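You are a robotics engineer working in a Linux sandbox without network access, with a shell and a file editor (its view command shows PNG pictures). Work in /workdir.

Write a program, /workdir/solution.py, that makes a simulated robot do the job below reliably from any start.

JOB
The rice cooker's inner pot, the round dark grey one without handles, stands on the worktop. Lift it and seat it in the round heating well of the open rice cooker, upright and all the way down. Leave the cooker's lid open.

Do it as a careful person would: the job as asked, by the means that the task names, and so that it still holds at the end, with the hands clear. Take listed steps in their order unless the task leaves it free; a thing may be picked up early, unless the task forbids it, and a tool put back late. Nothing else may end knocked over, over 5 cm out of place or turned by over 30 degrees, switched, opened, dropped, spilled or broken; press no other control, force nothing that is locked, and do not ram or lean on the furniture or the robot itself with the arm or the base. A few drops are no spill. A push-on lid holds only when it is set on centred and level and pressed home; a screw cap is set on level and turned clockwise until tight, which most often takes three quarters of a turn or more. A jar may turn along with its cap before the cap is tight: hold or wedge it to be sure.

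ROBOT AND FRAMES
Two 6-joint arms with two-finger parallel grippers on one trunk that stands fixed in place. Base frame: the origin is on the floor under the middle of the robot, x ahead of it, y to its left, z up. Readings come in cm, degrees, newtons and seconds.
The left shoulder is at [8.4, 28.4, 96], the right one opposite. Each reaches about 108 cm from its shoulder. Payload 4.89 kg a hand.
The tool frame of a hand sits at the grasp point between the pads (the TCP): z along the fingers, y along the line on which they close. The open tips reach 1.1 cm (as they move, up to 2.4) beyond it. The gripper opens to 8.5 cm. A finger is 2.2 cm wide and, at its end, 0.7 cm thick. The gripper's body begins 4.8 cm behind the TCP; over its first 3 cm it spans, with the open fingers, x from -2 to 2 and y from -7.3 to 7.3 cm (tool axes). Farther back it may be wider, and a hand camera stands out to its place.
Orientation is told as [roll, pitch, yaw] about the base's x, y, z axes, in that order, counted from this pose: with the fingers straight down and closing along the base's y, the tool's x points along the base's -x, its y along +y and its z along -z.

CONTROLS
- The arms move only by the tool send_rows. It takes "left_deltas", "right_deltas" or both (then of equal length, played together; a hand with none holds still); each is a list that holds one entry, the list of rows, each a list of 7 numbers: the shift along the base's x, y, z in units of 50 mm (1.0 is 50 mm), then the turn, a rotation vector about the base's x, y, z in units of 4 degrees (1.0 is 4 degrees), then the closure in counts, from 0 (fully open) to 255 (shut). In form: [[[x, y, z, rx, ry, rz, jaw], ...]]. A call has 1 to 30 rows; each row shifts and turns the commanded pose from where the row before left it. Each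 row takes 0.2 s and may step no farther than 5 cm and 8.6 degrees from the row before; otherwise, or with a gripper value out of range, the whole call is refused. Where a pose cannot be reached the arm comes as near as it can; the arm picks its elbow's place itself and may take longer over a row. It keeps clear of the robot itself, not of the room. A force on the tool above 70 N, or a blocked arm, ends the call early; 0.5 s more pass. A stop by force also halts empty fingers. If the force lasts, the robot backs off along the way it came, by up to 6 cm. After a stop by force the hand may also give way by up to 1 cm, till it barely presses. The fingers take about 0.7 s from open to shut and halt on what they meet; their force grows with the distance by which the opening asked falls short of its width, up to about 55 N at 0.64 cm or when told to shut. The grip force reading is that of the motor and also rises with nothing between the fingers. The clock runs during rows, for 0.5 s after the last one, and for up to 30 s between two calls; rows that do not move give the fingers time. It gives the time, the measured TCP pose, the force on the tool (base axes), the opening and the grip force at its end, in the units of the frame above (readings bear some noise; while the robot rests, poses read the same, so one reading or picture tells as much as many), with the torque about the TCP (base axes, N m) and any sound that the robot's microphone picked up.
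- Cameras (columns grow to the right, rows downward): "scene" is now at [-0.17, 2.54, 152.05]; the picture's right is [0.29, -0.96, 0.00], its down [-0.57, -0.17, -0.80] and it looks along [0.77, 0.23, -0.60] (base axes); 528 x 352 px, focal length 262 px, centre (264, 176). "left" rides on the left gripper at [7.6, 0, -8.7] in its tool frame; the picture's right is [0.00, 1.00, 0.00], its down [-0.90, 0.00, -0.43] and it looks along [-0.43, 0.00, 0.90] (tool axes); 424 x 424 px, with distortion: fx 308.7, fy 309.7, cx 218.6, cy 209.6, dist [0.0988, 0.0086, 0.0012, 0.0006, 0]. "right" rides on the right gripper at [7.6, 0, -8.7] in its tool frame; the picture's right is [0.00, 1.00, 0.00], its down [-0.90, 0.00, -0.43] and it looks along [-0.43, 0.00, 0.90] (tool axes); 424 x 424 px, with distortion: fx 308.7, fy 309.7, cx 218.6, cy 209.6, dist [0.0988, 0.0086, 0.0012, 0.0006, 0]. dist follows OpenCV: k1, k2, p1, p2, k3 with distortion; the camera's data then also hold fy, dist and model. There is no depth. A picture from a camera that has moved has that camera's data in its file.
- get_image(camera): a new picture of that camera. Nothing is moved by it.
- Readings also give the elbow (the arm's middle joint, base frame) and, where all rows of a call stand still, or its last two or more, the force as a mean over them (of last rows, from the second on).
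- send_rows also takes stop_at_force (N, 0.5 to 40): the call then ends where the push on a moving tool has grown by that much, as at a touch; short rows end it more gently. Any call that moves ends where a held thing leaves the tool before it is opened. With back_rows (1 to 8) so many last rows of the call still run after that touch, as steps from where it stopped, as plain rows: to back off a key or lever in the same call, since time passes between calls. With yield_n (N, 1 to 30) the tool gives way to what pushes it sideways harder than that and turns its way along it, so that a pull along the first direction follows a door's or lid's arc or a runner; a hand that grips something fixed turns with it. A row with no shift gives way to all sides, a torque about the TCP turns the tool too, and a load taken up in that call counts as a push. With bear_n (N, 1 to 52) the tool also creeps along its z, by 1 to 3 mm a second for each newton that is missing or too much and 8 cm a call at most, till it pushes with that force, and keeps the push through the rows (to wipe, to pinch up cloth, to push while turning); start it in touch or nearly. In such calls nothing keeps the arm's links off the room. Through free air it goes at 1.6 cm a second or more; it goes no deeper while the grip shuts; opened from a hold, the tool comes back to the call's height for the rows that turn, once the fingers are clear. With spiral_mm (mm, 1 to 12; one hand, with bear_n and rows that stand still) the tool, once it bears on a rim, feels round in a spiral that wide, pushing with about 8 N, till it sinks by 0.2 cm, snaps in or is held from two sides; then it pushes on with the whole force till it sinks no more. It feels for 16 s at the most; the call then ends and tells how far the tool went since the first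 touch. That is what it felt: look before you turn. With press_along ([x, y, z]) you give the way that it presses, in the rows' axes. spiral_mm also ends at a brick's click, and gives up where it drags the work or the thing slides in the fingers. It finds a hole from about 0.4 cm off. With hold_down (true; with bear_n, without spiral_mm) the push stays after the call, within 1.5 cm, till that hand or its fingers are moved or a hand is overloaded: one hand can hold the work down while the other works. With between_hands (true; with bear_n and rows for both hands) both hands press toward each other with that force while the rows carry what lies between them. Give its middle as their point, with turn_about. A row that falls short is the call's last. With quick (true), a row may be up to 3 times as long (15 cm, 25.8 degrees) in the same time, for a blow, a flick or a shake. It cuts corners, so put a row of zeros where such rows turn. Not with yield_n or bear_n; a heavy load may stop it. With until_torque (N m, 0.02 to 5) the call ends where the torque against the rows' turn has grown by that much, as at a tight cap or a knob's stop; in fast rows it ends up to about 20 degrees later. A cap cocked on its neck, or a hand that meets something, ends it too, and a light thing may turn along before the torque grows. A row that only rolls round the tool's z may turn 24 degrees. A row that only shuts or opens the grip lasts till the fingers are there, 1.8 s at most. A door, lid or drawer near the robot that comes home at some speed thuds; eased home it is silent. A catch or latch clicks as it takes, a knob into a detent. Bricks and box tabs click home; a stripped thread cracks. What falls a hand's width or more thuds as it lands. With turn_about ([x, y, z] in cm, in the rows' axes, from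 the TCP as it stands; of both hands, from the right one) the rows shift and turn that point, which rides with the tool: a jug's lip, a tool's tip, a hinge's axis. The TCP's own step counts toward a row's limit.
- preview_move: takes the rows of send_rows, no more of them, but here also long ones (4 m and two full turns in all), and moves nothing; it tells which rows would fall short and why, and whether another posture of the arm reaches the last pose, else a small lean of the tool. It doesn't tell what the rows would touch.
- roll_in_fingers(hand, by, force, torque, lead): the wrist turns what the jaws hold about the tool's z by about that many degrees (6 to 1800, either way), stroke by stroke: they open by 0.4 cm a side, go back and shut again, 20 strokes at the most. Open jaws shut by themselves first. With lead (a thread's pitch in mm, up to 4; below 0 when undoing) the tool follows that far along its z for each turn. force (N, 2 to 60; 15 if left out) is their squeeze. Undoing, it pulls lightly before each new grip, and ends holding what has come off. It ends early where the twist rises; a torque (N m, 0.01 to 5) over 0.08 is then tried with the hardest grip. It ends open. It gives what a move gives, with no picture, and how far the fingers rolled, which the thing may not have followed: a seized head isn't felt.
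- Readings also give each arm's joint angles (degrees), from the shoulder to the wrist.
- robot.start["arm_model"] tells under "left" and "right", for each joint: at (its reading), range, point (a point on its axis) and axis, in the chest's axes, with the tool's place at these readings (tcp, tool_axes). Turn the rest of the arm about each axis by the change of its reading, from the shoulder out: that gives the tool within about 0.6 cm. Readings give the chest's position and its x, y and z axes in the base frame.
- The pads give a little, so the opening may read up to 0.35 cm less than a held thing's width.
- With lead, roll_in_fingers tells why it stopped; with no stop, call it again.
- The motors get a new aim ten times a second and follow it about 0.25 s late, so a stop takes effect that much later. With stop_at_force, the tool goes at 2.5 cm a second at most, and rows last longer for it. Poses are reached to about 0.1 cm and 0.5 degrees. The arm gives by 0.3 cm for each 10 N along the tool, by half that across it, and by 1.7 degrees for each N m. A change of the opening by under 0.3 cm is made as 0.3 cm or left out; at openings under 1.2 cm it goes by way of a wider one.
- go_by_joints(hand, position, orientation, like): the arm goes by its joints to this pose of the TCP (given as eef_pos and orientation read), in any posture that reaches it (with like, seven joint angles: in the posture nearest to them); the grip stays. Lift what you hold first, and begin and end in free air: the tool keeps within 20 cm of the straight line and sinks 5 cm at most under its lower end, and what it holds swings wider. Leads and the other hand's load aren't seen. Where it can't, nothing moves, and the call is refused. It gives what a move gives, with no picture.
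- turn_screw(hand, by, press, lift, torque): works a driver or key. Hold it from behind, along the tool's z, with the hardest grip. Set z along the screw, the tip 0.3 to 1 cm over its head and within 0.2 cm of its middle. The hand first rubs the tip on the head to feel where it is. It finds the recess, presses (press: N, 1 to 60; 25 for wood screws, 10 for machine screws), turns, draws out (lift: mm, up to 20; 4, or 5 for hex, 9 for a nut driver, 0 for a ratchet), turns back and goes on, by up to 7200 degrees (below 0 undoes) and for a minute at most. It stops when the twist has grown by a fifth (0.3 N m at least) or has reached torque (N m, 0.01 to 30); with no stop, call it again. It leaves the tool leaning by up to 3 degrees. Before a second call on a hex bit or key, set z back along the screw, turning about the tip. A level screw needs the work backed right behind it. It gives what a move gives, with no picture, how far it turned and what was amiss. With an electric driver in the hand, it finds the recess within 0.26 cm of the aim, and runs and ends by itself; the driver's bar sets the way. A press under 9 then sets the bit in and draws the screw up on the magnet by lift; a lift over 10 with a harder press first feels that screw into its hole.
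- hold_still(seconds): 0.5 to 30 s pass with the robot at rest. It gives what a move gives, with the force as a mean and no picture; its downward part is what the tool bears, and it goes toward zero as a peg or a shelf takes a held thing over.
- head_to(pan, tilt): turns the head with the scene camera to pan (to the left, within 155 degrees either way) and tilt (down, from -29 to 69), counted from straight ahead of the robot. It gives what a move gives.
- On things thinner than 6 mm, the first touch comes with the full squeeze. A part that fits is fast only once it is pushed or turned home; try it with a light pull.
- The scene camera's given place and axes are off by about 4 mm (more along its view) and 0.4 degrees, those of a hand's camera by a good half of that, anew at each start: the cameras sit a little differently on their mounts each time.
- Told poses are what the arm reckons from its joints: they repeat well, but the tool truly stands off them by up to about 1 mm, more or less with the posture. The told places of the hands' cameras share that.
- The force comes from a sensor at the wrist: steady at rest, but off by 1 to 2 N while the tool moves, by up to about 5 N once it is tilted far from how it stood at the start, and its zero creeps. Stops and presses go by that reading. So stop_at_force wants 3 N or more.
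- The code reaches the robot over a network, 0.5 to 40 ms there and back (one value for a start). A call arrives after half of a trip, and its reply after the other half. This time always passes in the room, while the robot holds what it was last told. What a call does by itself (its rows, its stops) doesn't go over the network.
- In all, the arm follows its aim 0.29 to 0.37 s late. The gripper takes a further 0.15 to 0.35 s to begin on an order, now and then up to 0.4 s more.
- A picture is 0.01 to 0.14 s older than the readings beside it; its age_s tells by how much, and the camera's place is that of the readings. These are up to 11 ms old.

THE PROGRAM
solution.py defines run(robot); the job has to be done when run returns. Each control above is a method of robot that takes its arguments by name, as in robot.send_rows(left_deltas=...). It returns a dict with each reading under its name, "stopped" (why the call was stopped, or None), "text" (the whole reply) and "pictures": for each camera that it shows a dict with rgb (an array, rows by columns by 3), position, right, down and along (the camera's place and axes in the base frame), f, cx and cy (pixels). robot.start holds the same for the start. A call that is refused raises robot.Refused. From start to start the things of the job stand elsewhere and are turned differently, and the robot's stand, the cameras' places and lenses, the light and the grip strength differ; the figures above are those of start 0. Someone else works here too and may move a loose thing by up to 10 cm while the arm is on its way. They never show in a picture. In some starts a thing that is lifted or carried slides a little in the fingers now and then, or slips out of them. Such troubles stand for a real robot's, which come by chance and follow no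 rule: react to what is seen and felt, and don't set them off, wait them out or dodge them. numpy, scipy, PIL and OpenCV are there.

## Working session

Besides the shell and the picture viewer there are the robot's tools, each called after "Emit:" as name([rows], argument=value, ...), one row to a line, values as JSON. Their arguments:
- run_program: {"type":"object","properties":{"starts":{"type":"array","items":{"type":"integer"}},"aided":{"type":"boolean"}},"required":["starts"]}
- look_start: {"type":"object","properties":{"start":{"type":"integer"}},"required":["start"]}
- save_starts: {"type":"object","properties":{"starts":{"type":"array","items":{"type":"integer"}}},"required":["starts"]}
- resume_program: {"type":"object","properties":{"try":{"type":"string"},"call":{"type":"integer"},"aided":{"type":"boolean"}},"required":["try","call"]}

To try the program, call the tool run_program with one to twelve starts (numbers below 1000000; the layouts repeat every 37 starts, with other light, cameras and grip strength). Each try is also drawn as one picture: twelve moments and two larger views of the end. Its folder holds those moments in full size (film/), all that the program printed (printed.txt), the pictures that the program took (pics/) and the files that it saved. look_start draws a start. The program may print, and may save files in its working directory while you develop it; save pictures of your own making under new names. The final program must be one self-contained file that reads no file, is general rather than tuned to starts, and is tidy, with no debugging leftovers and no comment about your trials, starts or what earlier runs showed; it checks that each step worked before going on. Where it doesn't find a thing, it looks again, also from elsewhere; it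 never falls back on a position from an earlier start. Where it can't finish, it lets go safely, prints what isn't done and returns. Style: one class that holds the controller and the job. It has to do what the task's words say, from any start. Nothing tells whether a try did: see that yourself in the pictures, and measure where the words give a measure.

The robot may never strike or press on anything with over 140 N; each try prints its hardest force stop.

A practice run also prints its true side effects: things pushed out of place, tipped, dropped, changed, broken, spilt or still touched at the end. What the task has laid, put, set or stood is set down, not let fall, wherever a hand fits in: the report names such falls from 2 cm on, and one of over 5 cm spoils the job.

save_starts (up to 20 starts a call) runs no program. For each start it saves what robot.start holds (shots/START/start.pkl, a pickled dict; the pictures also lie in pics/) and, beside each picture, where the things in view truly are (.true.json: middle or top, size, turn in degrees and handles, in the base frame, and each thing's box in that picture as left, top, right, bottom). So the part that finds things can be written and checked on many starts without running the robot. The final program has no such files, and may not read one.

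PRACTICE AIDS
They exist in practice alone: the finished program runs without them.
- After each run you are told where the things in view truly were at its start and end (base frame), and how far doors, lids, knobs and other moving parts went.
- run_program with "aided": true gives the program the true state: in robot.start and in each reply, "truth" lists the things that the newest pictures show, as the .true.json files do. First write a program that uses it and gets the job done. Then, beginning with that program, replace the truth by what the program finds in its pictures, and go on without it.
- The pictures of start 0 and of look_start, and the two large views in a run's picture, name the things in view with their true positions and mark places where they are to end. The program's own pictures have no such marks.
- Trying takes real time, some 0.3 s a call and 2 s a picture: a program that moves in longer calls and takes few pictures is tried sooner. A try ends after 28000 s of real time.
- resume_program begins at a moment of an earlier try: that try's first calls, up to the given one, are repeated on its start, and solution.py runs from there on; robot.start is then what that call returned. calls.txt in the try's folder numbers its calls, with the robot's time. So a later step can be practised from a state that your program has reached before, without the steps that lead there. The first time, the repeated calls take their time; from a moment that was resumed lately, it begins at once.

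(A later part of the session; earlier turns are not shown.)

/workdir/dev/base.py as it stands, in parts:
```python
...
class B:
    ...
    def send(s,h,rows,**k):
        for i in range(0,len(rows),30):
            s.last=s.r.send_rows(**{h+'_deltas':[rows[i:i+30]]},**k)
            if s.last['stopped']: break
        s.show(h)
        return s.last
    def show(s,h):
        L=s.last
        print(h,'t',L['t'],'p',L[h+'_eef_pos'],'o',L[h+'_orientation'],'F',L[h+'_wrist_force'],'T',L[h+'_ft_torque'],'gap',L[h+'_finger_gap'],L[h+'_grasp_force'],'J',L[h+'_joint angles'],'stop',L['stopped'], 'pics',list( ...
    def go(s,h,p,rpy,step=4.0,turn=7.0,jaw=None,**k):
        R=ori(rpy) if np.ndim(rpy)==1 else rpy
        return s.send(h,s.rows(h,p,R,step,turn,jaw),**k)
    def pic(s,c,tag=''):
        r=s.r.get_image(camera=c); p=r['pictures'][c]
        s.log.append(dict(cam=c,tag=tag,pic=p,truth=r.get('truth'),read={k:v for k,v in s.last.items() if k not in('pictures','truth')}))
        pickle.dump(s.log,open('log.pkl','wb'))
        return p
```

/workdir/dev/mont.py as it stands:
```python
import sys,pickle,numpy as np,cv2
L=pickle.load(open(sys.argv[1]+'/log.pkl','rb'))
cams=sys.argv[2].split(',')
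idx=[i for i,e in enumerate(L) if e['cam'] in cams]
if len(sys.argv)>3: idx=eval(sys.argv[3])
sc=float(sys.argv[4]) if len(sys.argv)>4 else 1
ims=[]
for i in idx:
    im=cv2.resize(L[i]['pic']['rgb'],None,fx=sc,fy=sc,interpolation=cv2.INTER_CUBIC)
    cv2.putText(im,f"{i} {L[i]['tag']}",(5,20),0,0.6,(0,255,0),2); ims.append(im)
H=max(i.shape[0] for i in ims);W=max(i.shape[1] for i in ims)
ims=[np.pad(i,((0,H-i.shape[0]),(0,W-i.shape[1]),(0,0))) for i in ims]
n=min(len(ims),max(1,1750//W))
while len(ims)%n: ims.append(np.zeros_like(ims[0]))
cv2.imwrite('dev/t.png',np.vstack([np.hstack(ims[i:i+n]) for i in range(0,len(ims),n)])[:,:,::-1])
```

View /workdir/dev/t.png

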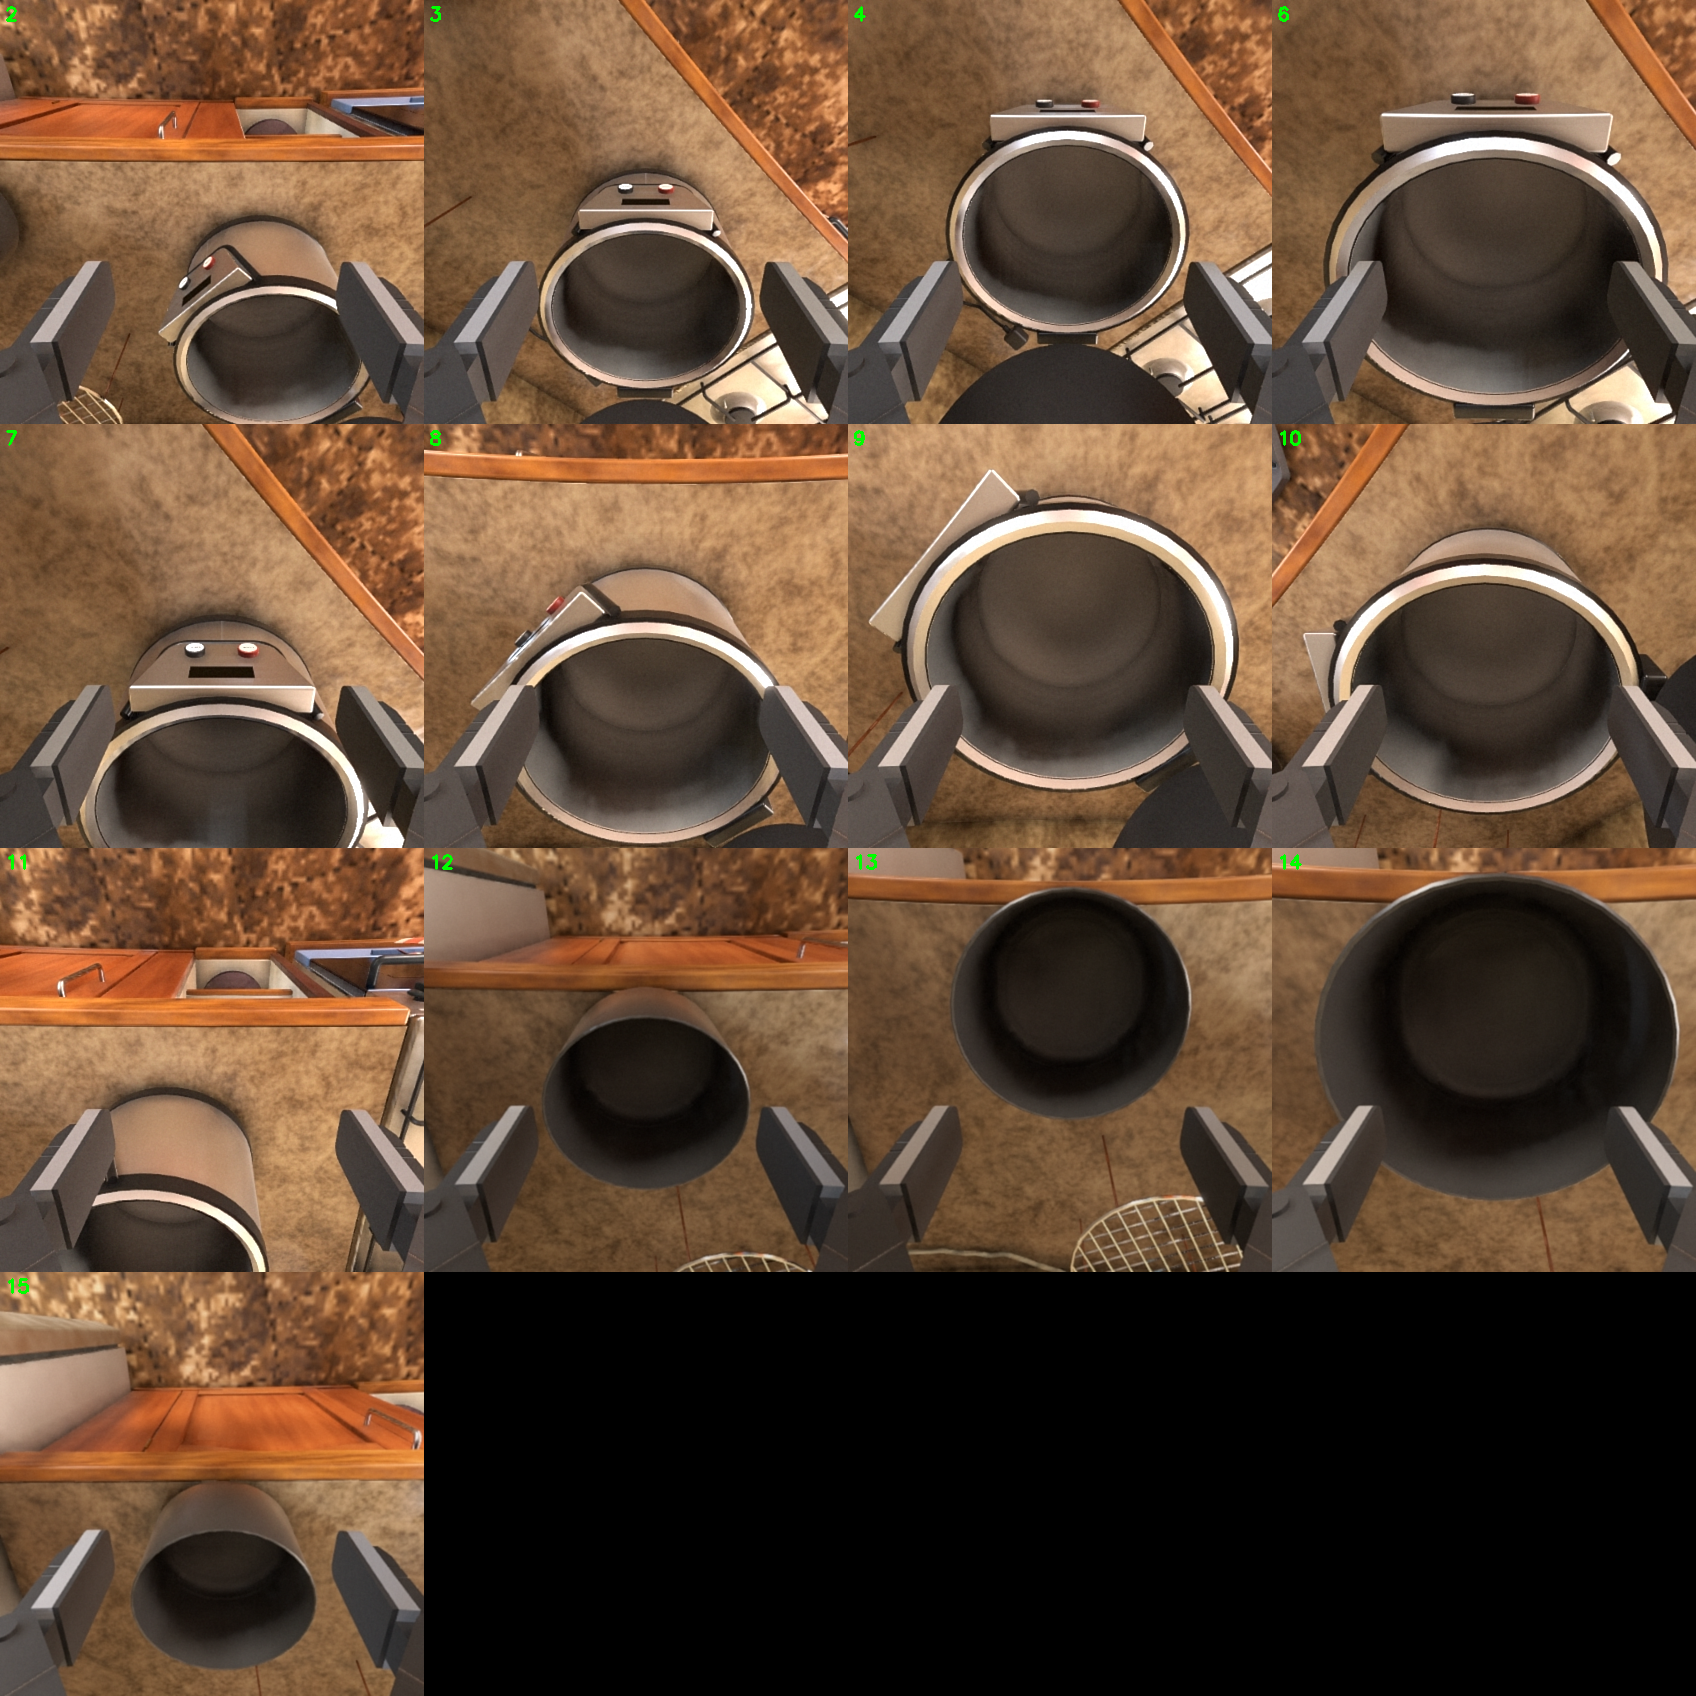

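View /workdir/dev/t2.png

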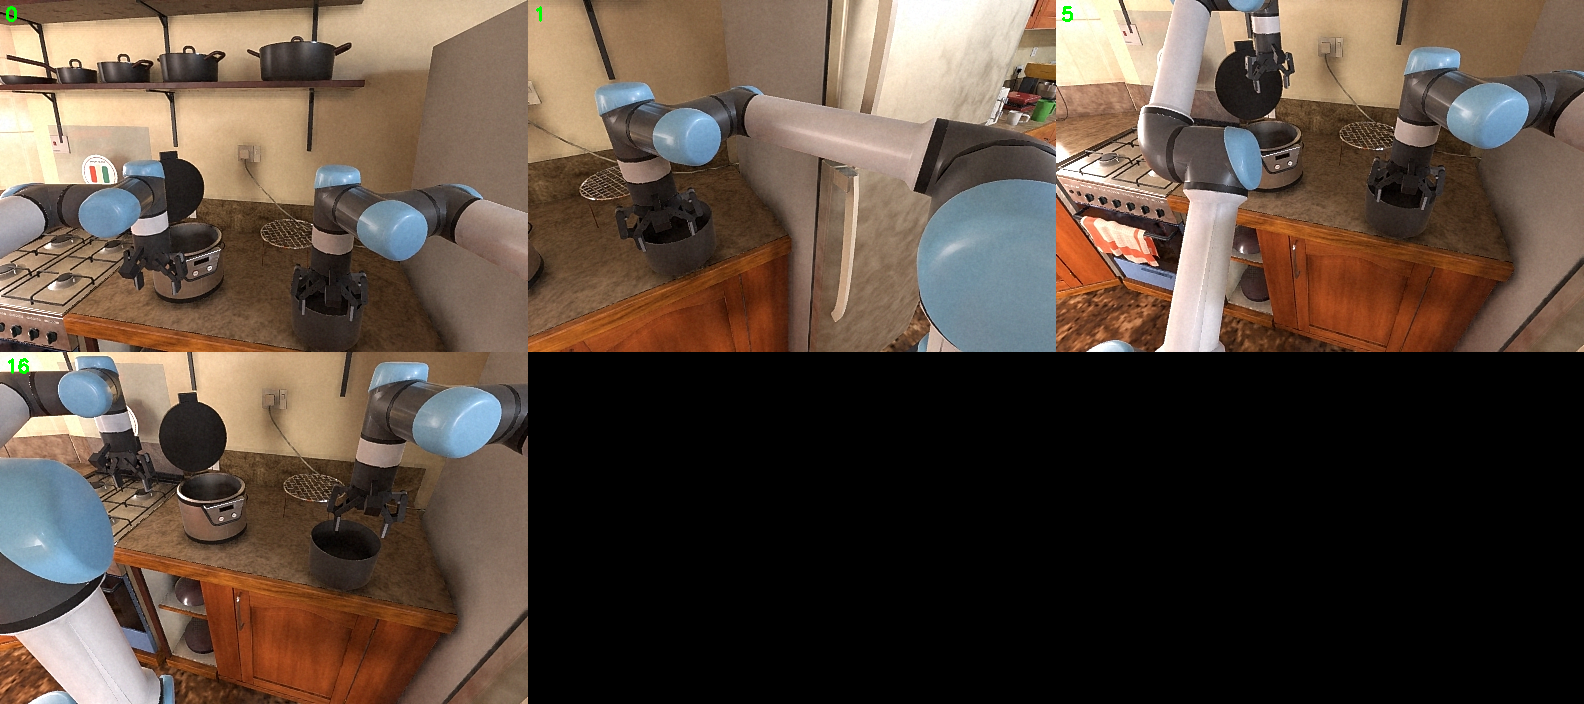

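```bash
cd /workdir; cat > dev/geo.py <<'E'
import numpy as np,cv2,pickle
def project(p,P):
    d=np.asarray(P,float)-p['position']
    z=d@p['along']; x=d@p['right']/z; y=d@p['down']/z
    if 'dist' in p:
        k1,k2,p1,p2,k3=p['dist']; r2=x*x+y*y; g=1+k1*r2+k2*r2**2+k3*r2**3
        x,y=x*g+2*p1*x*y+p2*(r2+2*x*x), y*g+p1*(r2+2*y*y)+2*p2*x*y
    return np.stack([p['f']*x+p['cx'],p.get('fy',p['f'])*y+p['cy']],-1)
def ray(p,uv):
    uv=np.asarray(uv,float).reshape(-1,1,2)
    K=np.array([[p['f'],0,p['cx']],[0,p.get('fy',p['f']),p['cy']],[0,0,1]])
    n=cv2.undistortPoints(uv,K,np.array(p.get('dist',np.zeros(5)),float)).reshape(-1,2)
    return n[:,:1]*p['right']+n[:,1:]*p['down']+p['along']
def polar(p,c,z,r0,r1,dr=0.02,n=720):
    a=np.linspace(0,2*np.pi,n,endpoint=False); r=np.arange(r0,r1,dr)
    P=np.stack([c[0]+r[:,None]*np.cos(a),c[1]+r[:,None]*np.sin(a),np.full((len(r),n),z)],-1)
    uv=project(p,P).astype('f4')
    return cv2.remap(p['rgb'],uv[...,0],uv[...,1],cv2.INTER_CUBIC)
E
cat > dev/a.py <<'E'
import sys;sys.path.insert(0,'dev')
from geo import *
from scipy.optimize import least_squares
from scipy.ndimage import gaussian_filter1d
L=pickle.load(open('runs/004_start0/log.pkl','rb'))
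ims=[polar(L[i]['pic'],(86,48),107,9.5,14,0.02,800) for i in (3,4,6,8,9,10)]
a=np.vstack(ims)
ims=[polar(L[i]['pic'],(72.2,-4.9),101.2,9,13.5,0.02,800) for i in (12,13,14,15,16,15)]
cv2.imwrite('dev/t.png',np.hstack([a,np.vstack(ims)])[:,:,::-1])
E
python3 dev/a.py
```

```text
(no output)
```

View /workdir/dev/t.png

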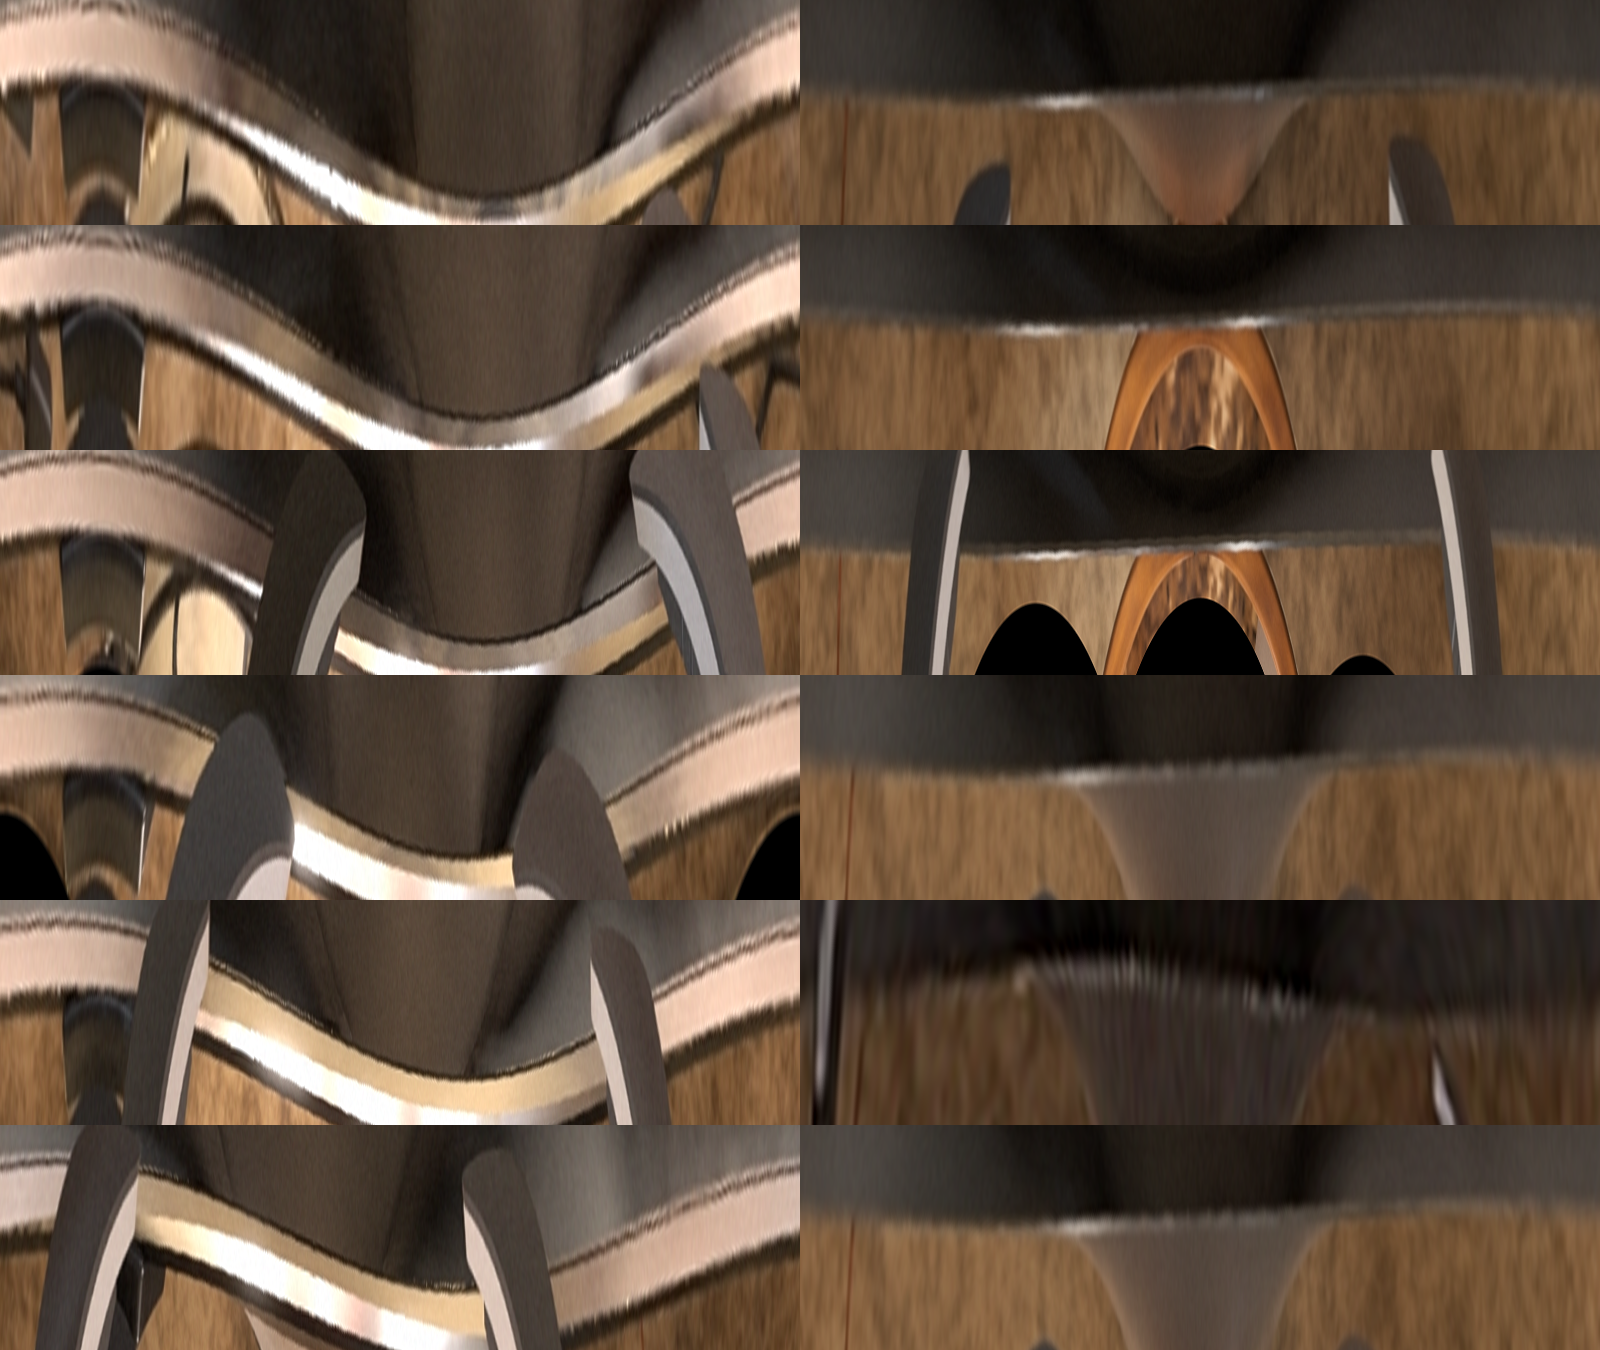

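```bash
cd /workdir; cat > dev/a.py <<'E'
import sys;sys.path.insert(0,'dev')
from geo import *
L=pickle.load(open('runs/004_start0/log.pkl','rb'))
ims=[polar(L[i]['pic'],(84.7,46.7),107,10,14,0.02,800) for i in (3,4,6,8,9,10)]
a=np.vstack(ims)
def enh(im): return (255*(np.clip(im/130.,0,1))**0.8).astype('u1')
out=[]
for i in (4,9):
    p=L[i]['pic']; s=2
    im=cv2.resize(enh(p['rgb']),None,fx=s,fy=s,interpolation=cv2.INTER_CUBIC)
    t=np.linspace(0,6.283,40)
    for z,col in ((89,(255,0,0)),(92,(0,255,0)),(95,(0,128,255))):
        uv=project(p,np.c_[84.7+11.5*np.cos(t),46.7+11.5*np.sin(t),0*t+z])
        for u in uv: cv2.circle(im,tuple(np.round((u+.5)*s-.5).astype(int)),1,col,-1)
    out.append(im[:600,:800])
cv2.imwrite('dev/t.png',np.hstack([a,np.vstack(out)])[:,:,::-1])
E
python3 dev/a.py
```

```text
(no output)
```

View /workdir/dev/t.png

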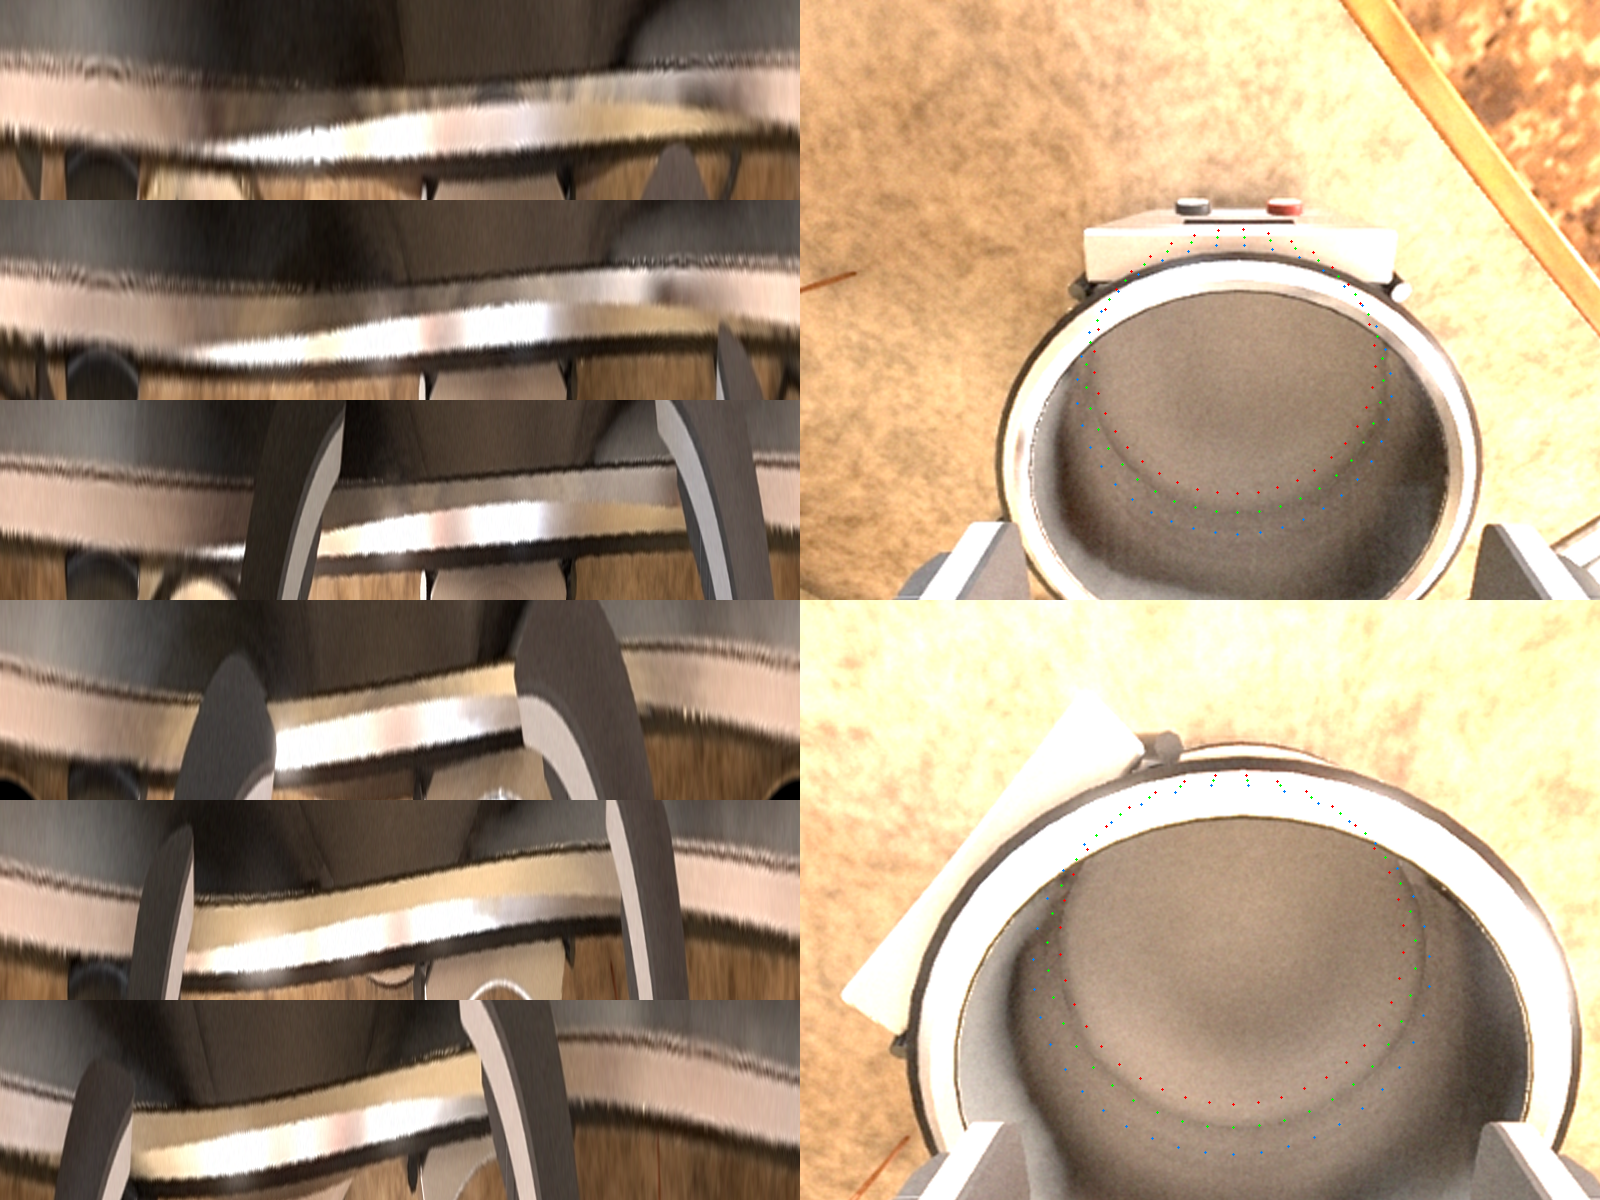

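```bash
cd /workdir; cat dev/base.py > solution.py; cat >> solution.py <<'E'
def tr(b):
    for t in b.last.get('truth') or []:
        if t['name'] in('rice cooker pot','rice cooker'): print('   TRUE',t['name'],t['centre'],t.get('tilt'),t.get('yaw'),t['foot_top_z'])
def run(robot):
    b=B(robot)
    robot.head_to(pan=20,tilt=35)
    b.go('right',[40,-20,118],[0,0,0])
    b.go('left',[60,47,120],[0,0,-90],jaw=255)
    b.go('left',[72.9,47,113],[0,0,-90]); b.pic('left')
    print('ring top'); b.go('left',[72.9,47,105],[0,0,-90],step=0.3,stop_at_force=4); b.pic('left')
    b.last=robot.hold_still(seconds=0.5); b.show('left')
    b.go('left',[72.9,47,113],[0,0,-90])
    b.go('left',[77,47,113],[0,0,-90])
    b.go('left',[77,47,108],[0,0,-90])
    print('wall -x'); b.go('left',[72,47,108],[0,0,-90],step=0.2,stop_at_force=3); b.pic('left')
    b.last=robot.hold_still(seconds=0.5); b.show('left')
    b.go('left',[77,47,108],[0,0,-90])
    b.go('left',[77,47,106],[0,0,-90])
    print('wall -x deeper'); b.go('left',[72,47,106],[0,0,-90],step=0.2,stop_at_force=3); b.pic('left')
    b.last=robot.hold_still(seconds=0.5); b.show('left')
    b.go('left',[80,47,108],[0,0,-90])
    b.go('left',[85,41,108],[0,0,0])
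    print('wall -y'); b.go('left',[85,34,108],[0,0,0],step=0.2,stop_at_force=3); b.pic('left')
    b.last=robot.hold_still(seconds=0.5); b.show('left')
    b.go('left',[85,53,108],[0,0,0])
    print('wall +y'); b.go('left',[85,60,108],[0,0,0],step=0.2,stop_at_force=3); b.pic('left')
    b.last=robot.hold_still(seconds=0.5); b.show('left')
    b.go('left',[86.5,47,108],[0,0,0])
    print('floor'); b.go('left',[86.5,47,88],[0,0,0],step=0.4,stop_at_force=4); b.pic('left')
    b.last=robot.hold_still(seconds=0.5); b.show('left')
    b.go('left',[86.5,47,108],[0,0,0])
    b.go('left',[80,47,114],[0,0,0])
    b.go('left',[66,22,114],[0,0,0])
    b.go('left',[66,22,94],[0,0,0])
    print('worktop'); b.go('left',[66,22,86],[0,0,0],step=0.3,stop_at_force=4)
    b.last=robot.hold_still(seconds=0.5); b.show('left')
    b.go('left',[66,22,112],[0,0,0],jaw=100)
    c=np.array([72.2,-4.9]); a=np.radians(145); u=np.array([np.cos(a),np.sin(a)])
    g=c+10.9*u; yaw=145-90-180
    b.go('left',[*g,112],[0,0,yaw]); b.pic('left')
    b.go('left',[*g,101.2],[0,0,yaw],step=2)
    b.send('left',[[0,0,0,0,0,0,255]]*6); b.jaw['left']=255; b.pic('left'); tr(b)
    b.go('left',[*g,108],[0,0,yaw],step=1); b.last=robot.hold_still(seconds=1); b.show('left'); b.pic('left'); b.pic('scene'); tr(b)
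    b.go('left',[*g,124],[0,0,yaw],step=2); b.last=robot.hold_still(seconds=1); b.show('left'); b.pic('left'); b.pic('scene'); tr(b)
    b.go('left',[74.1,47,124],[0,0,-90],step=2,turn=3); b.last=robot.hold_still(seconds=1); b.show('left'); b.pic('left'); b.pic('scene'); tr(b)
E
```

```text
(no output)
```

Emit:
run_program(starts=[0], aided=true)

```text
start 0: the program ran to its end; ended at 95 s after 57 calls; force stops 0; side effects: rice pot is still touched; picture: runs/005_start0/film.png
truly, at the start (base frame, cm): rice cooker pot middle [72.2, -4.9, 94.1], turned -136.0 degrees; rice cooker cook key middle [72.8, 38.3, 100.7], slid to -0.0 (shut 0.0, open 0.3); rice cooker stop key middle [76.4, 34.8, 100.7], slid to -0.0 (shut 0.0, open 0.3); rice cooker middle [85.1, 47.1, 97.0], turned -45.0 degrees
truly, at the end (base frame, cm): rice cooker pot middle [84.4, 46.3, 116.6], turned -105.0 degrees; rice cooker lid middle [96.1, 58.0, 121.6], turned to 91.6 degrees (shut 0.0, open 92.0); rice cooker middle [85.1, 47.1, 97.0], turned -45.0 degrees
truly, parts that move: rice cooker cook key slides from 0 (shut) to 3 (open) mm: -0 at the start, -0 to -0 on the way, -0 at the end; rice cooker stop key slides from 0 (shut) to 3 (open) mm: -0 at the start, -0 to -0 on the way, -0 at the end; rice cooker lid turns from 0 (shut) to 92 (open) degrees: 91.5 at the start, 91.5 to 91.6 on the way, 91.6 at the end
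.01, 0.01] gap 0.0 31.1 J [6.0, 25.9, 0.0, 96.0, 121.9, 89.6, 6.0] stop stopped in row 19 (left hand): the force on the tool changed by as much as was asked; the commanded pose now lies on the row's line, as far along as the tool got pics []
left t 68.5 p [66.09, 22.01, 89.33] o [-0.4, 0.0, 0.0] F [0.1, -0.1, 0.6] T [0.02, 0.01, 0.01] gap 0.0 31.7 J [6.0, 25.9, 0.0, 96.0, 121.9, 89.6, 6.0] stop None pics []
left t 70.4 p [65.89, 21.99, 111.99] o [0.4, 0.1, 0.0] F [0.1, 0.2, 0.2] T [-0.03, 0.02, -0.02] gap 5.21 0.0 J [6.4, 17.3, 0.0, 73.3, 90.4, 90.3, 6.3] stop None pics []
left t 74.6 p [63.22, 1.28, 111.96] o [0.0, 0.1, -124.8] F [-0.1, 0.3, 0.0] T [-0.05, 0.01, 0.0] gap 5.21 0.0 J [24.5, 27.8, 0.0, 58.4, 86.2, 90.1, -100.4] stop None pics []
left t 76.5 p [63.27, 1.33, 101.26] o [0.0, 0.1, -124.7] F [-0.1, -0.2, 0.2] T [0.04, -0.01, 0.0] gap 5.21 0.1 J [24.4, 28.9, 0.0, 72.5, 101.4, 90.1, -100.3] stop None pics []
left t 79.1 p [63.29, 1.33, 101.27] o [0.4, 0.1, -124.7] F [1.0, 0.4, 0.2] T [-0.1, -0.16, 0.09] gap 0.28 50.4 J [24.4, 28.7, 0.0, 73.0, 102.1, 90.0, -100.3] stop None pics []
   TRUE rice cooker pot [71.5, -5.1, 94.1] 0 -140.0 [87.0, 101.2]
left t 81.2 p [63.23, 1.36, 107.96] o [-0.8, -0.1, -125.4] F [-0.3, 0.4, -3.0] T [0.17, 0.24, -0.01] gap 0.28 50.6 J [24.4, 28.1, 0.0, 63.6, 90.9, 90.0, -101.0] stop None pics []
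left t 82.7 p [63.22, 1.37, 107.99] o [-0.8, -0.1, -125.4] F [-0.5, 0.0, -3.2] T [0.22, 0.2, -0.01] gap 0.28 50.0 J [24.4, 28.1, 0.0, 63.6, 90.9, 90.0, -101.0] stop None pics []
   TRUE rice cooker pot [71.2, -5.1, 100.4] 2 -140.0 [92.8, 108.1]
left t 86.1 p [63.41, 1.35, 124.05] o [0.3, -0.2, -124.9] F [-0.1, 0.3, -3.2] T [0.18, 0.26, -0.01] gap 0.28 50.7 J [24.2, 33.6, 0.0, 31.0, 64.8, 89.7, -100.7] stop None pics []
left t 87.6 p [63.41, 1.35, 124.04] o [0.3, -0.2, -124.9] F [0.0, 0.3, -3.3] T [0.19, 0.28, -0.01] gap 0.28 50.0 J [24.2, 33.6, 0.0, 31.0, 64.8, 89.7, -100.7] stop None pics []
   TRUE rice cooker pot [71.5, -5.1, 116.7] 1 -140.0 [109.2, 124.1]
left t 93.2 p [74.19, 46.94, 123.98] o [0.0, 0.0, -90.3] F [0.3, 0.3, -3.3] T [0.01, 0.36, 0.01] gap 0.28 50.2 J [-15.4, 29.4, 0.0, 37.8, 67.2, 90.0, -105.7] stop None pics []
left t 94.7 p [74.17, 46.94, 124.03] o [0.1, 0.1, -90.3] F [-0.2, 0.0, -3.3] T [0.03, 0.33, 0.0] gap 0.28 50.2 J [-15.4, 29.3, 0.0, 37.9, 67.3, 90.1, -105.8] stop None pics []
   TRUE rice cooker pot [84.4, 46.3, 116.6] 1 -105.0 [109.1, 124.0]
   TRUE rice cooker [85.1, 47.1, 97.0] 0 -45.0 [87.0, 107.1]
```

```bash
cd /workdir; sed -e 's/J \[[^]]*\]//; s/the force on the tool changed.*/TOUCH/' runs/005_start0/printed.txt | cut -c1-200 | head -36; cat runs/005_start0/calls.txt | tail -12; python3 dev/mont.py runs/005_start0 left,scene "[1,2,3,6,7,8,9,10,11,13,14]"
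```

```text
right t 2.7 p [39.97, -20.03, 118.01] o [0.2, -0.1, 0.1] F [0.3, 0.3, 0.0] T [-0.04, 0.07, 0.01] gap 8.51 0.0  stop None pics []
left t 5.9 p [60.04, 47.05, 120.0] o [-0.2, 0.0, -89.8] F [0.5, -0.1, 0.1] T [0.0, 0.05, 0.0] gap 0.0 31.4  stop None pics []
left t 8.2 p [72.87, 46.98, 113.09] o [0.2, 0.2, -90.1] F [0.3, 0.1, 0.1] T [-0.02, 0.03, 0.0] gap 0.0 31.3  stop None pics []
ring top
left t 12.2 p [72.85, 47.02, 108.82] o [0.2, 0.2, -90.2] F [0.0, 0.1, 1.1] T [-0.04, 0.05, 0.01] gap 0.0 31.1  stop stopped in row 17 (left hand): TOUCH
left t 13.2 p [72.85, 47.02, 108.83] o [0.2, 0.2, -90.2] F [0.2, 0.2, 0.3] T [-0.01, 0.03, 0.01] gap 0.0 31.9  stop None pics []
left t 15.1 p [72.99, 46.94, 112.87] o [-0.2, -0.4, -90.2] F [0.1, -0.1, 0.5] T [0.0, 0.01, 0.0] gap 0.0 31.2  stop None pics []
left t 16.3 p [76.99, 46.96, 113.02] o [0.0, 0.1, -89.8] F [-0.2, 0.0, 0.2] T [-0.01, -0.02, -0.01] gap 0.0 30.8  stop None pics []
left t 17.3 p [76.98, 47.0, 108.02] o [0.0, 0.1, -89.7] F [0.2, -0.4, 0.5] T [0.05, 0.03, 0.02] gap 0.0 30.9  stop None pics []
wall -x
left t 20.5 p [74.95, 47.02, 108.05] o [0.1, 0.1, -90.2] F [0.6, 0.3, 0.7] T [0.0, 0.03, -0.01] gap 0.0 32.2  stop stopped in row 13 (left hand): TOUCH
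left t 21.5 p [74.95, 47.01, 108.04] o [0.0, 0.1, -90.2] F [0.9, 0.3, 0.5] T [0.0, 0.05, 0.0] gap 0.0 31.2  stop None pics []
left t 22.4 p [76.91, 47.01, 107.98] o [0.0, 0.1, -90.3] F [0.2, -0.1, 0.7] T [0.0, 0.04, 0.0] gap 0.0 31.6  stop None pics []
left t 23.2 p [77.01, 47.07, 105.99] o [0.0, 0.1, -89.8] F [-0.1, -0.2, 1.0] T [0.02, 0.0, 0.01] gap 0.0 31.1  stop None pics []
wall -x deeper
left t 26.4 p [75.05, 47.01, 106.03] o [0.0, 0.1, -89.8] F [0.3, 0.0, -0.1] T [0.02, 0.05, -0.01] gap 0.0 30.9  stop stopped in row 13 (left hand): TOUCH
left t 27.4 p [75.06, 47.0, 106.02] o [0.0, 0.1, -89.8] F [0.3, 0.1, -0.1] T [0.01, 0.05, 0.0] gap 0.0 31.4  stop None pics []
left t 28.5 p [79.95, 47.0, 107.95] o [0.1, -0.4, -89.8] F [0.2, 0.2, 0.2] T [-0.03, 0.03, 0.0] gap 0.0 31.0  stop None pics []
left t 31.7 p [85.1, 41.07, 107.93] o [0.1, 0.0, 0.1] F [0.1, 0.0, 0.3] T [-0.01, 0.04, 0.0] gap 0.0 31.3  stop None pics []
wall -y
left t 36.9 p [85.08, 36.88, 108.0] o [0.1, -0.1, -0.1] F [0.1, 0.7, 0.3] T [-0.03, 0.05, 0.0] gap 0.0 31.3  stop stopped in row 23 (left hand): TOUCH
left t 38.0 p [85.08, 36.88, 108.0] o [0.0, -0.1, -0.1] F [0.2, 0.5, 0.6] T [-0.01, 0.07, -0.01] gap 0.0 30.8  stop None pics []
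left t 39.6 p [84.88, 53.01, 108.06] o [-0.1, -0.1, -0.1] F [-0.2, 0.0, 0.6] T [0.01, -0.01, 0.0] gap 0.0 31.0  stop None pics []
wall +y
left t 44.6 p [84.96, 56.99, 107.99] o [0.0, -0.1, -0.1] F [0.5, -0.8, 0.5] T [-0.03, 0.02, 0.0] gap 0.0 31.8  stop stopped in row 22 (left hand): TOUCH
left t 45.7 p [84.96, 56.98, 108.0] o [0.0, -0.1, -0.1] F [0.2, -0.4, 0.4] T [-0.02, -0.01, 0.0] gap 0.0 30.8  stop None pics []
left t 46.9 p [86.47, 46.98, 107.99] o [0.0, 0.4, 0.0] F [0.0, 0.4, 0.4] T [-0.05, 0.02, 0.0] gap 0.0 30.9  stop None pics []
floor
left t 55.6 p [86.49, 46.98, 93.82] o [0.1, 0.0, 0.0] F [0.0, -0.2, 1.2] T [0.0, 0.0, 0.01] gap 0.0 31.4  stop stopped in row 8 (left hand): TOUCH
left t 56.7 p [86.49, 46.98, 93.82] o [0.0, 0.0, 0.0] F [0.0, -0.1, 0.2] T [0.0, 0.01, 0.01] gap 0.0 31.2  stop None pics []
left t 58.1 p [86.46, 46.99, 107.99] o [0.1, -0.1, 0.0] F [-0.2, 0.2, 0.1] T [-0.03, -0.03, -0.01] gap 0.0 31.3  stop None pics []
left t 59.4 p [80.04, 46.99, 113.99] o [0.0, -0.1, 0.0] F [0.5, 0.3, 0.4] T [-0.03, 0.08, -0.02] gap 0.0 31.7  stop None pics []
left t 61.6 p [65.91, 22.06, 113.98] o [0.2, -0.1, 0.0] F [0.2, 0.0, 0.1] T [0.01, 0.04, 0.0] gap 0.0 30.7  stop None pics []
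left t 63.3 p [66.06, 22.03, 93.96] o [-0.4, 0.1, 0.0] F [-0.3, -0.1, 0.6] T [0.0, -0.04, 0.01] gap 0.0 31.2  stop None pics []
worktop
left t 67.5 p [66.09, 22.01, 89.33] o [-0.4, 0.1, 0.0] F [0.2, -0.3, 1.0] T [0.05, 0.01, 0.01] gap 0.0 31.1  stop stopped in row 19 (left hand): TOUCH
46 81.2 s send_rows
47 82.7 s hold_still
48 82.7 s get_image
49 82.7 s get_image
50 86.1 s send_rows
51 87.6 s hold_still
52 87.6 s get_image
53 87.6 s get_image
54 93.2 s send_rows
55 94.7 s hold_still
56 94.7 s get_image
57 94.7 s get_image
```

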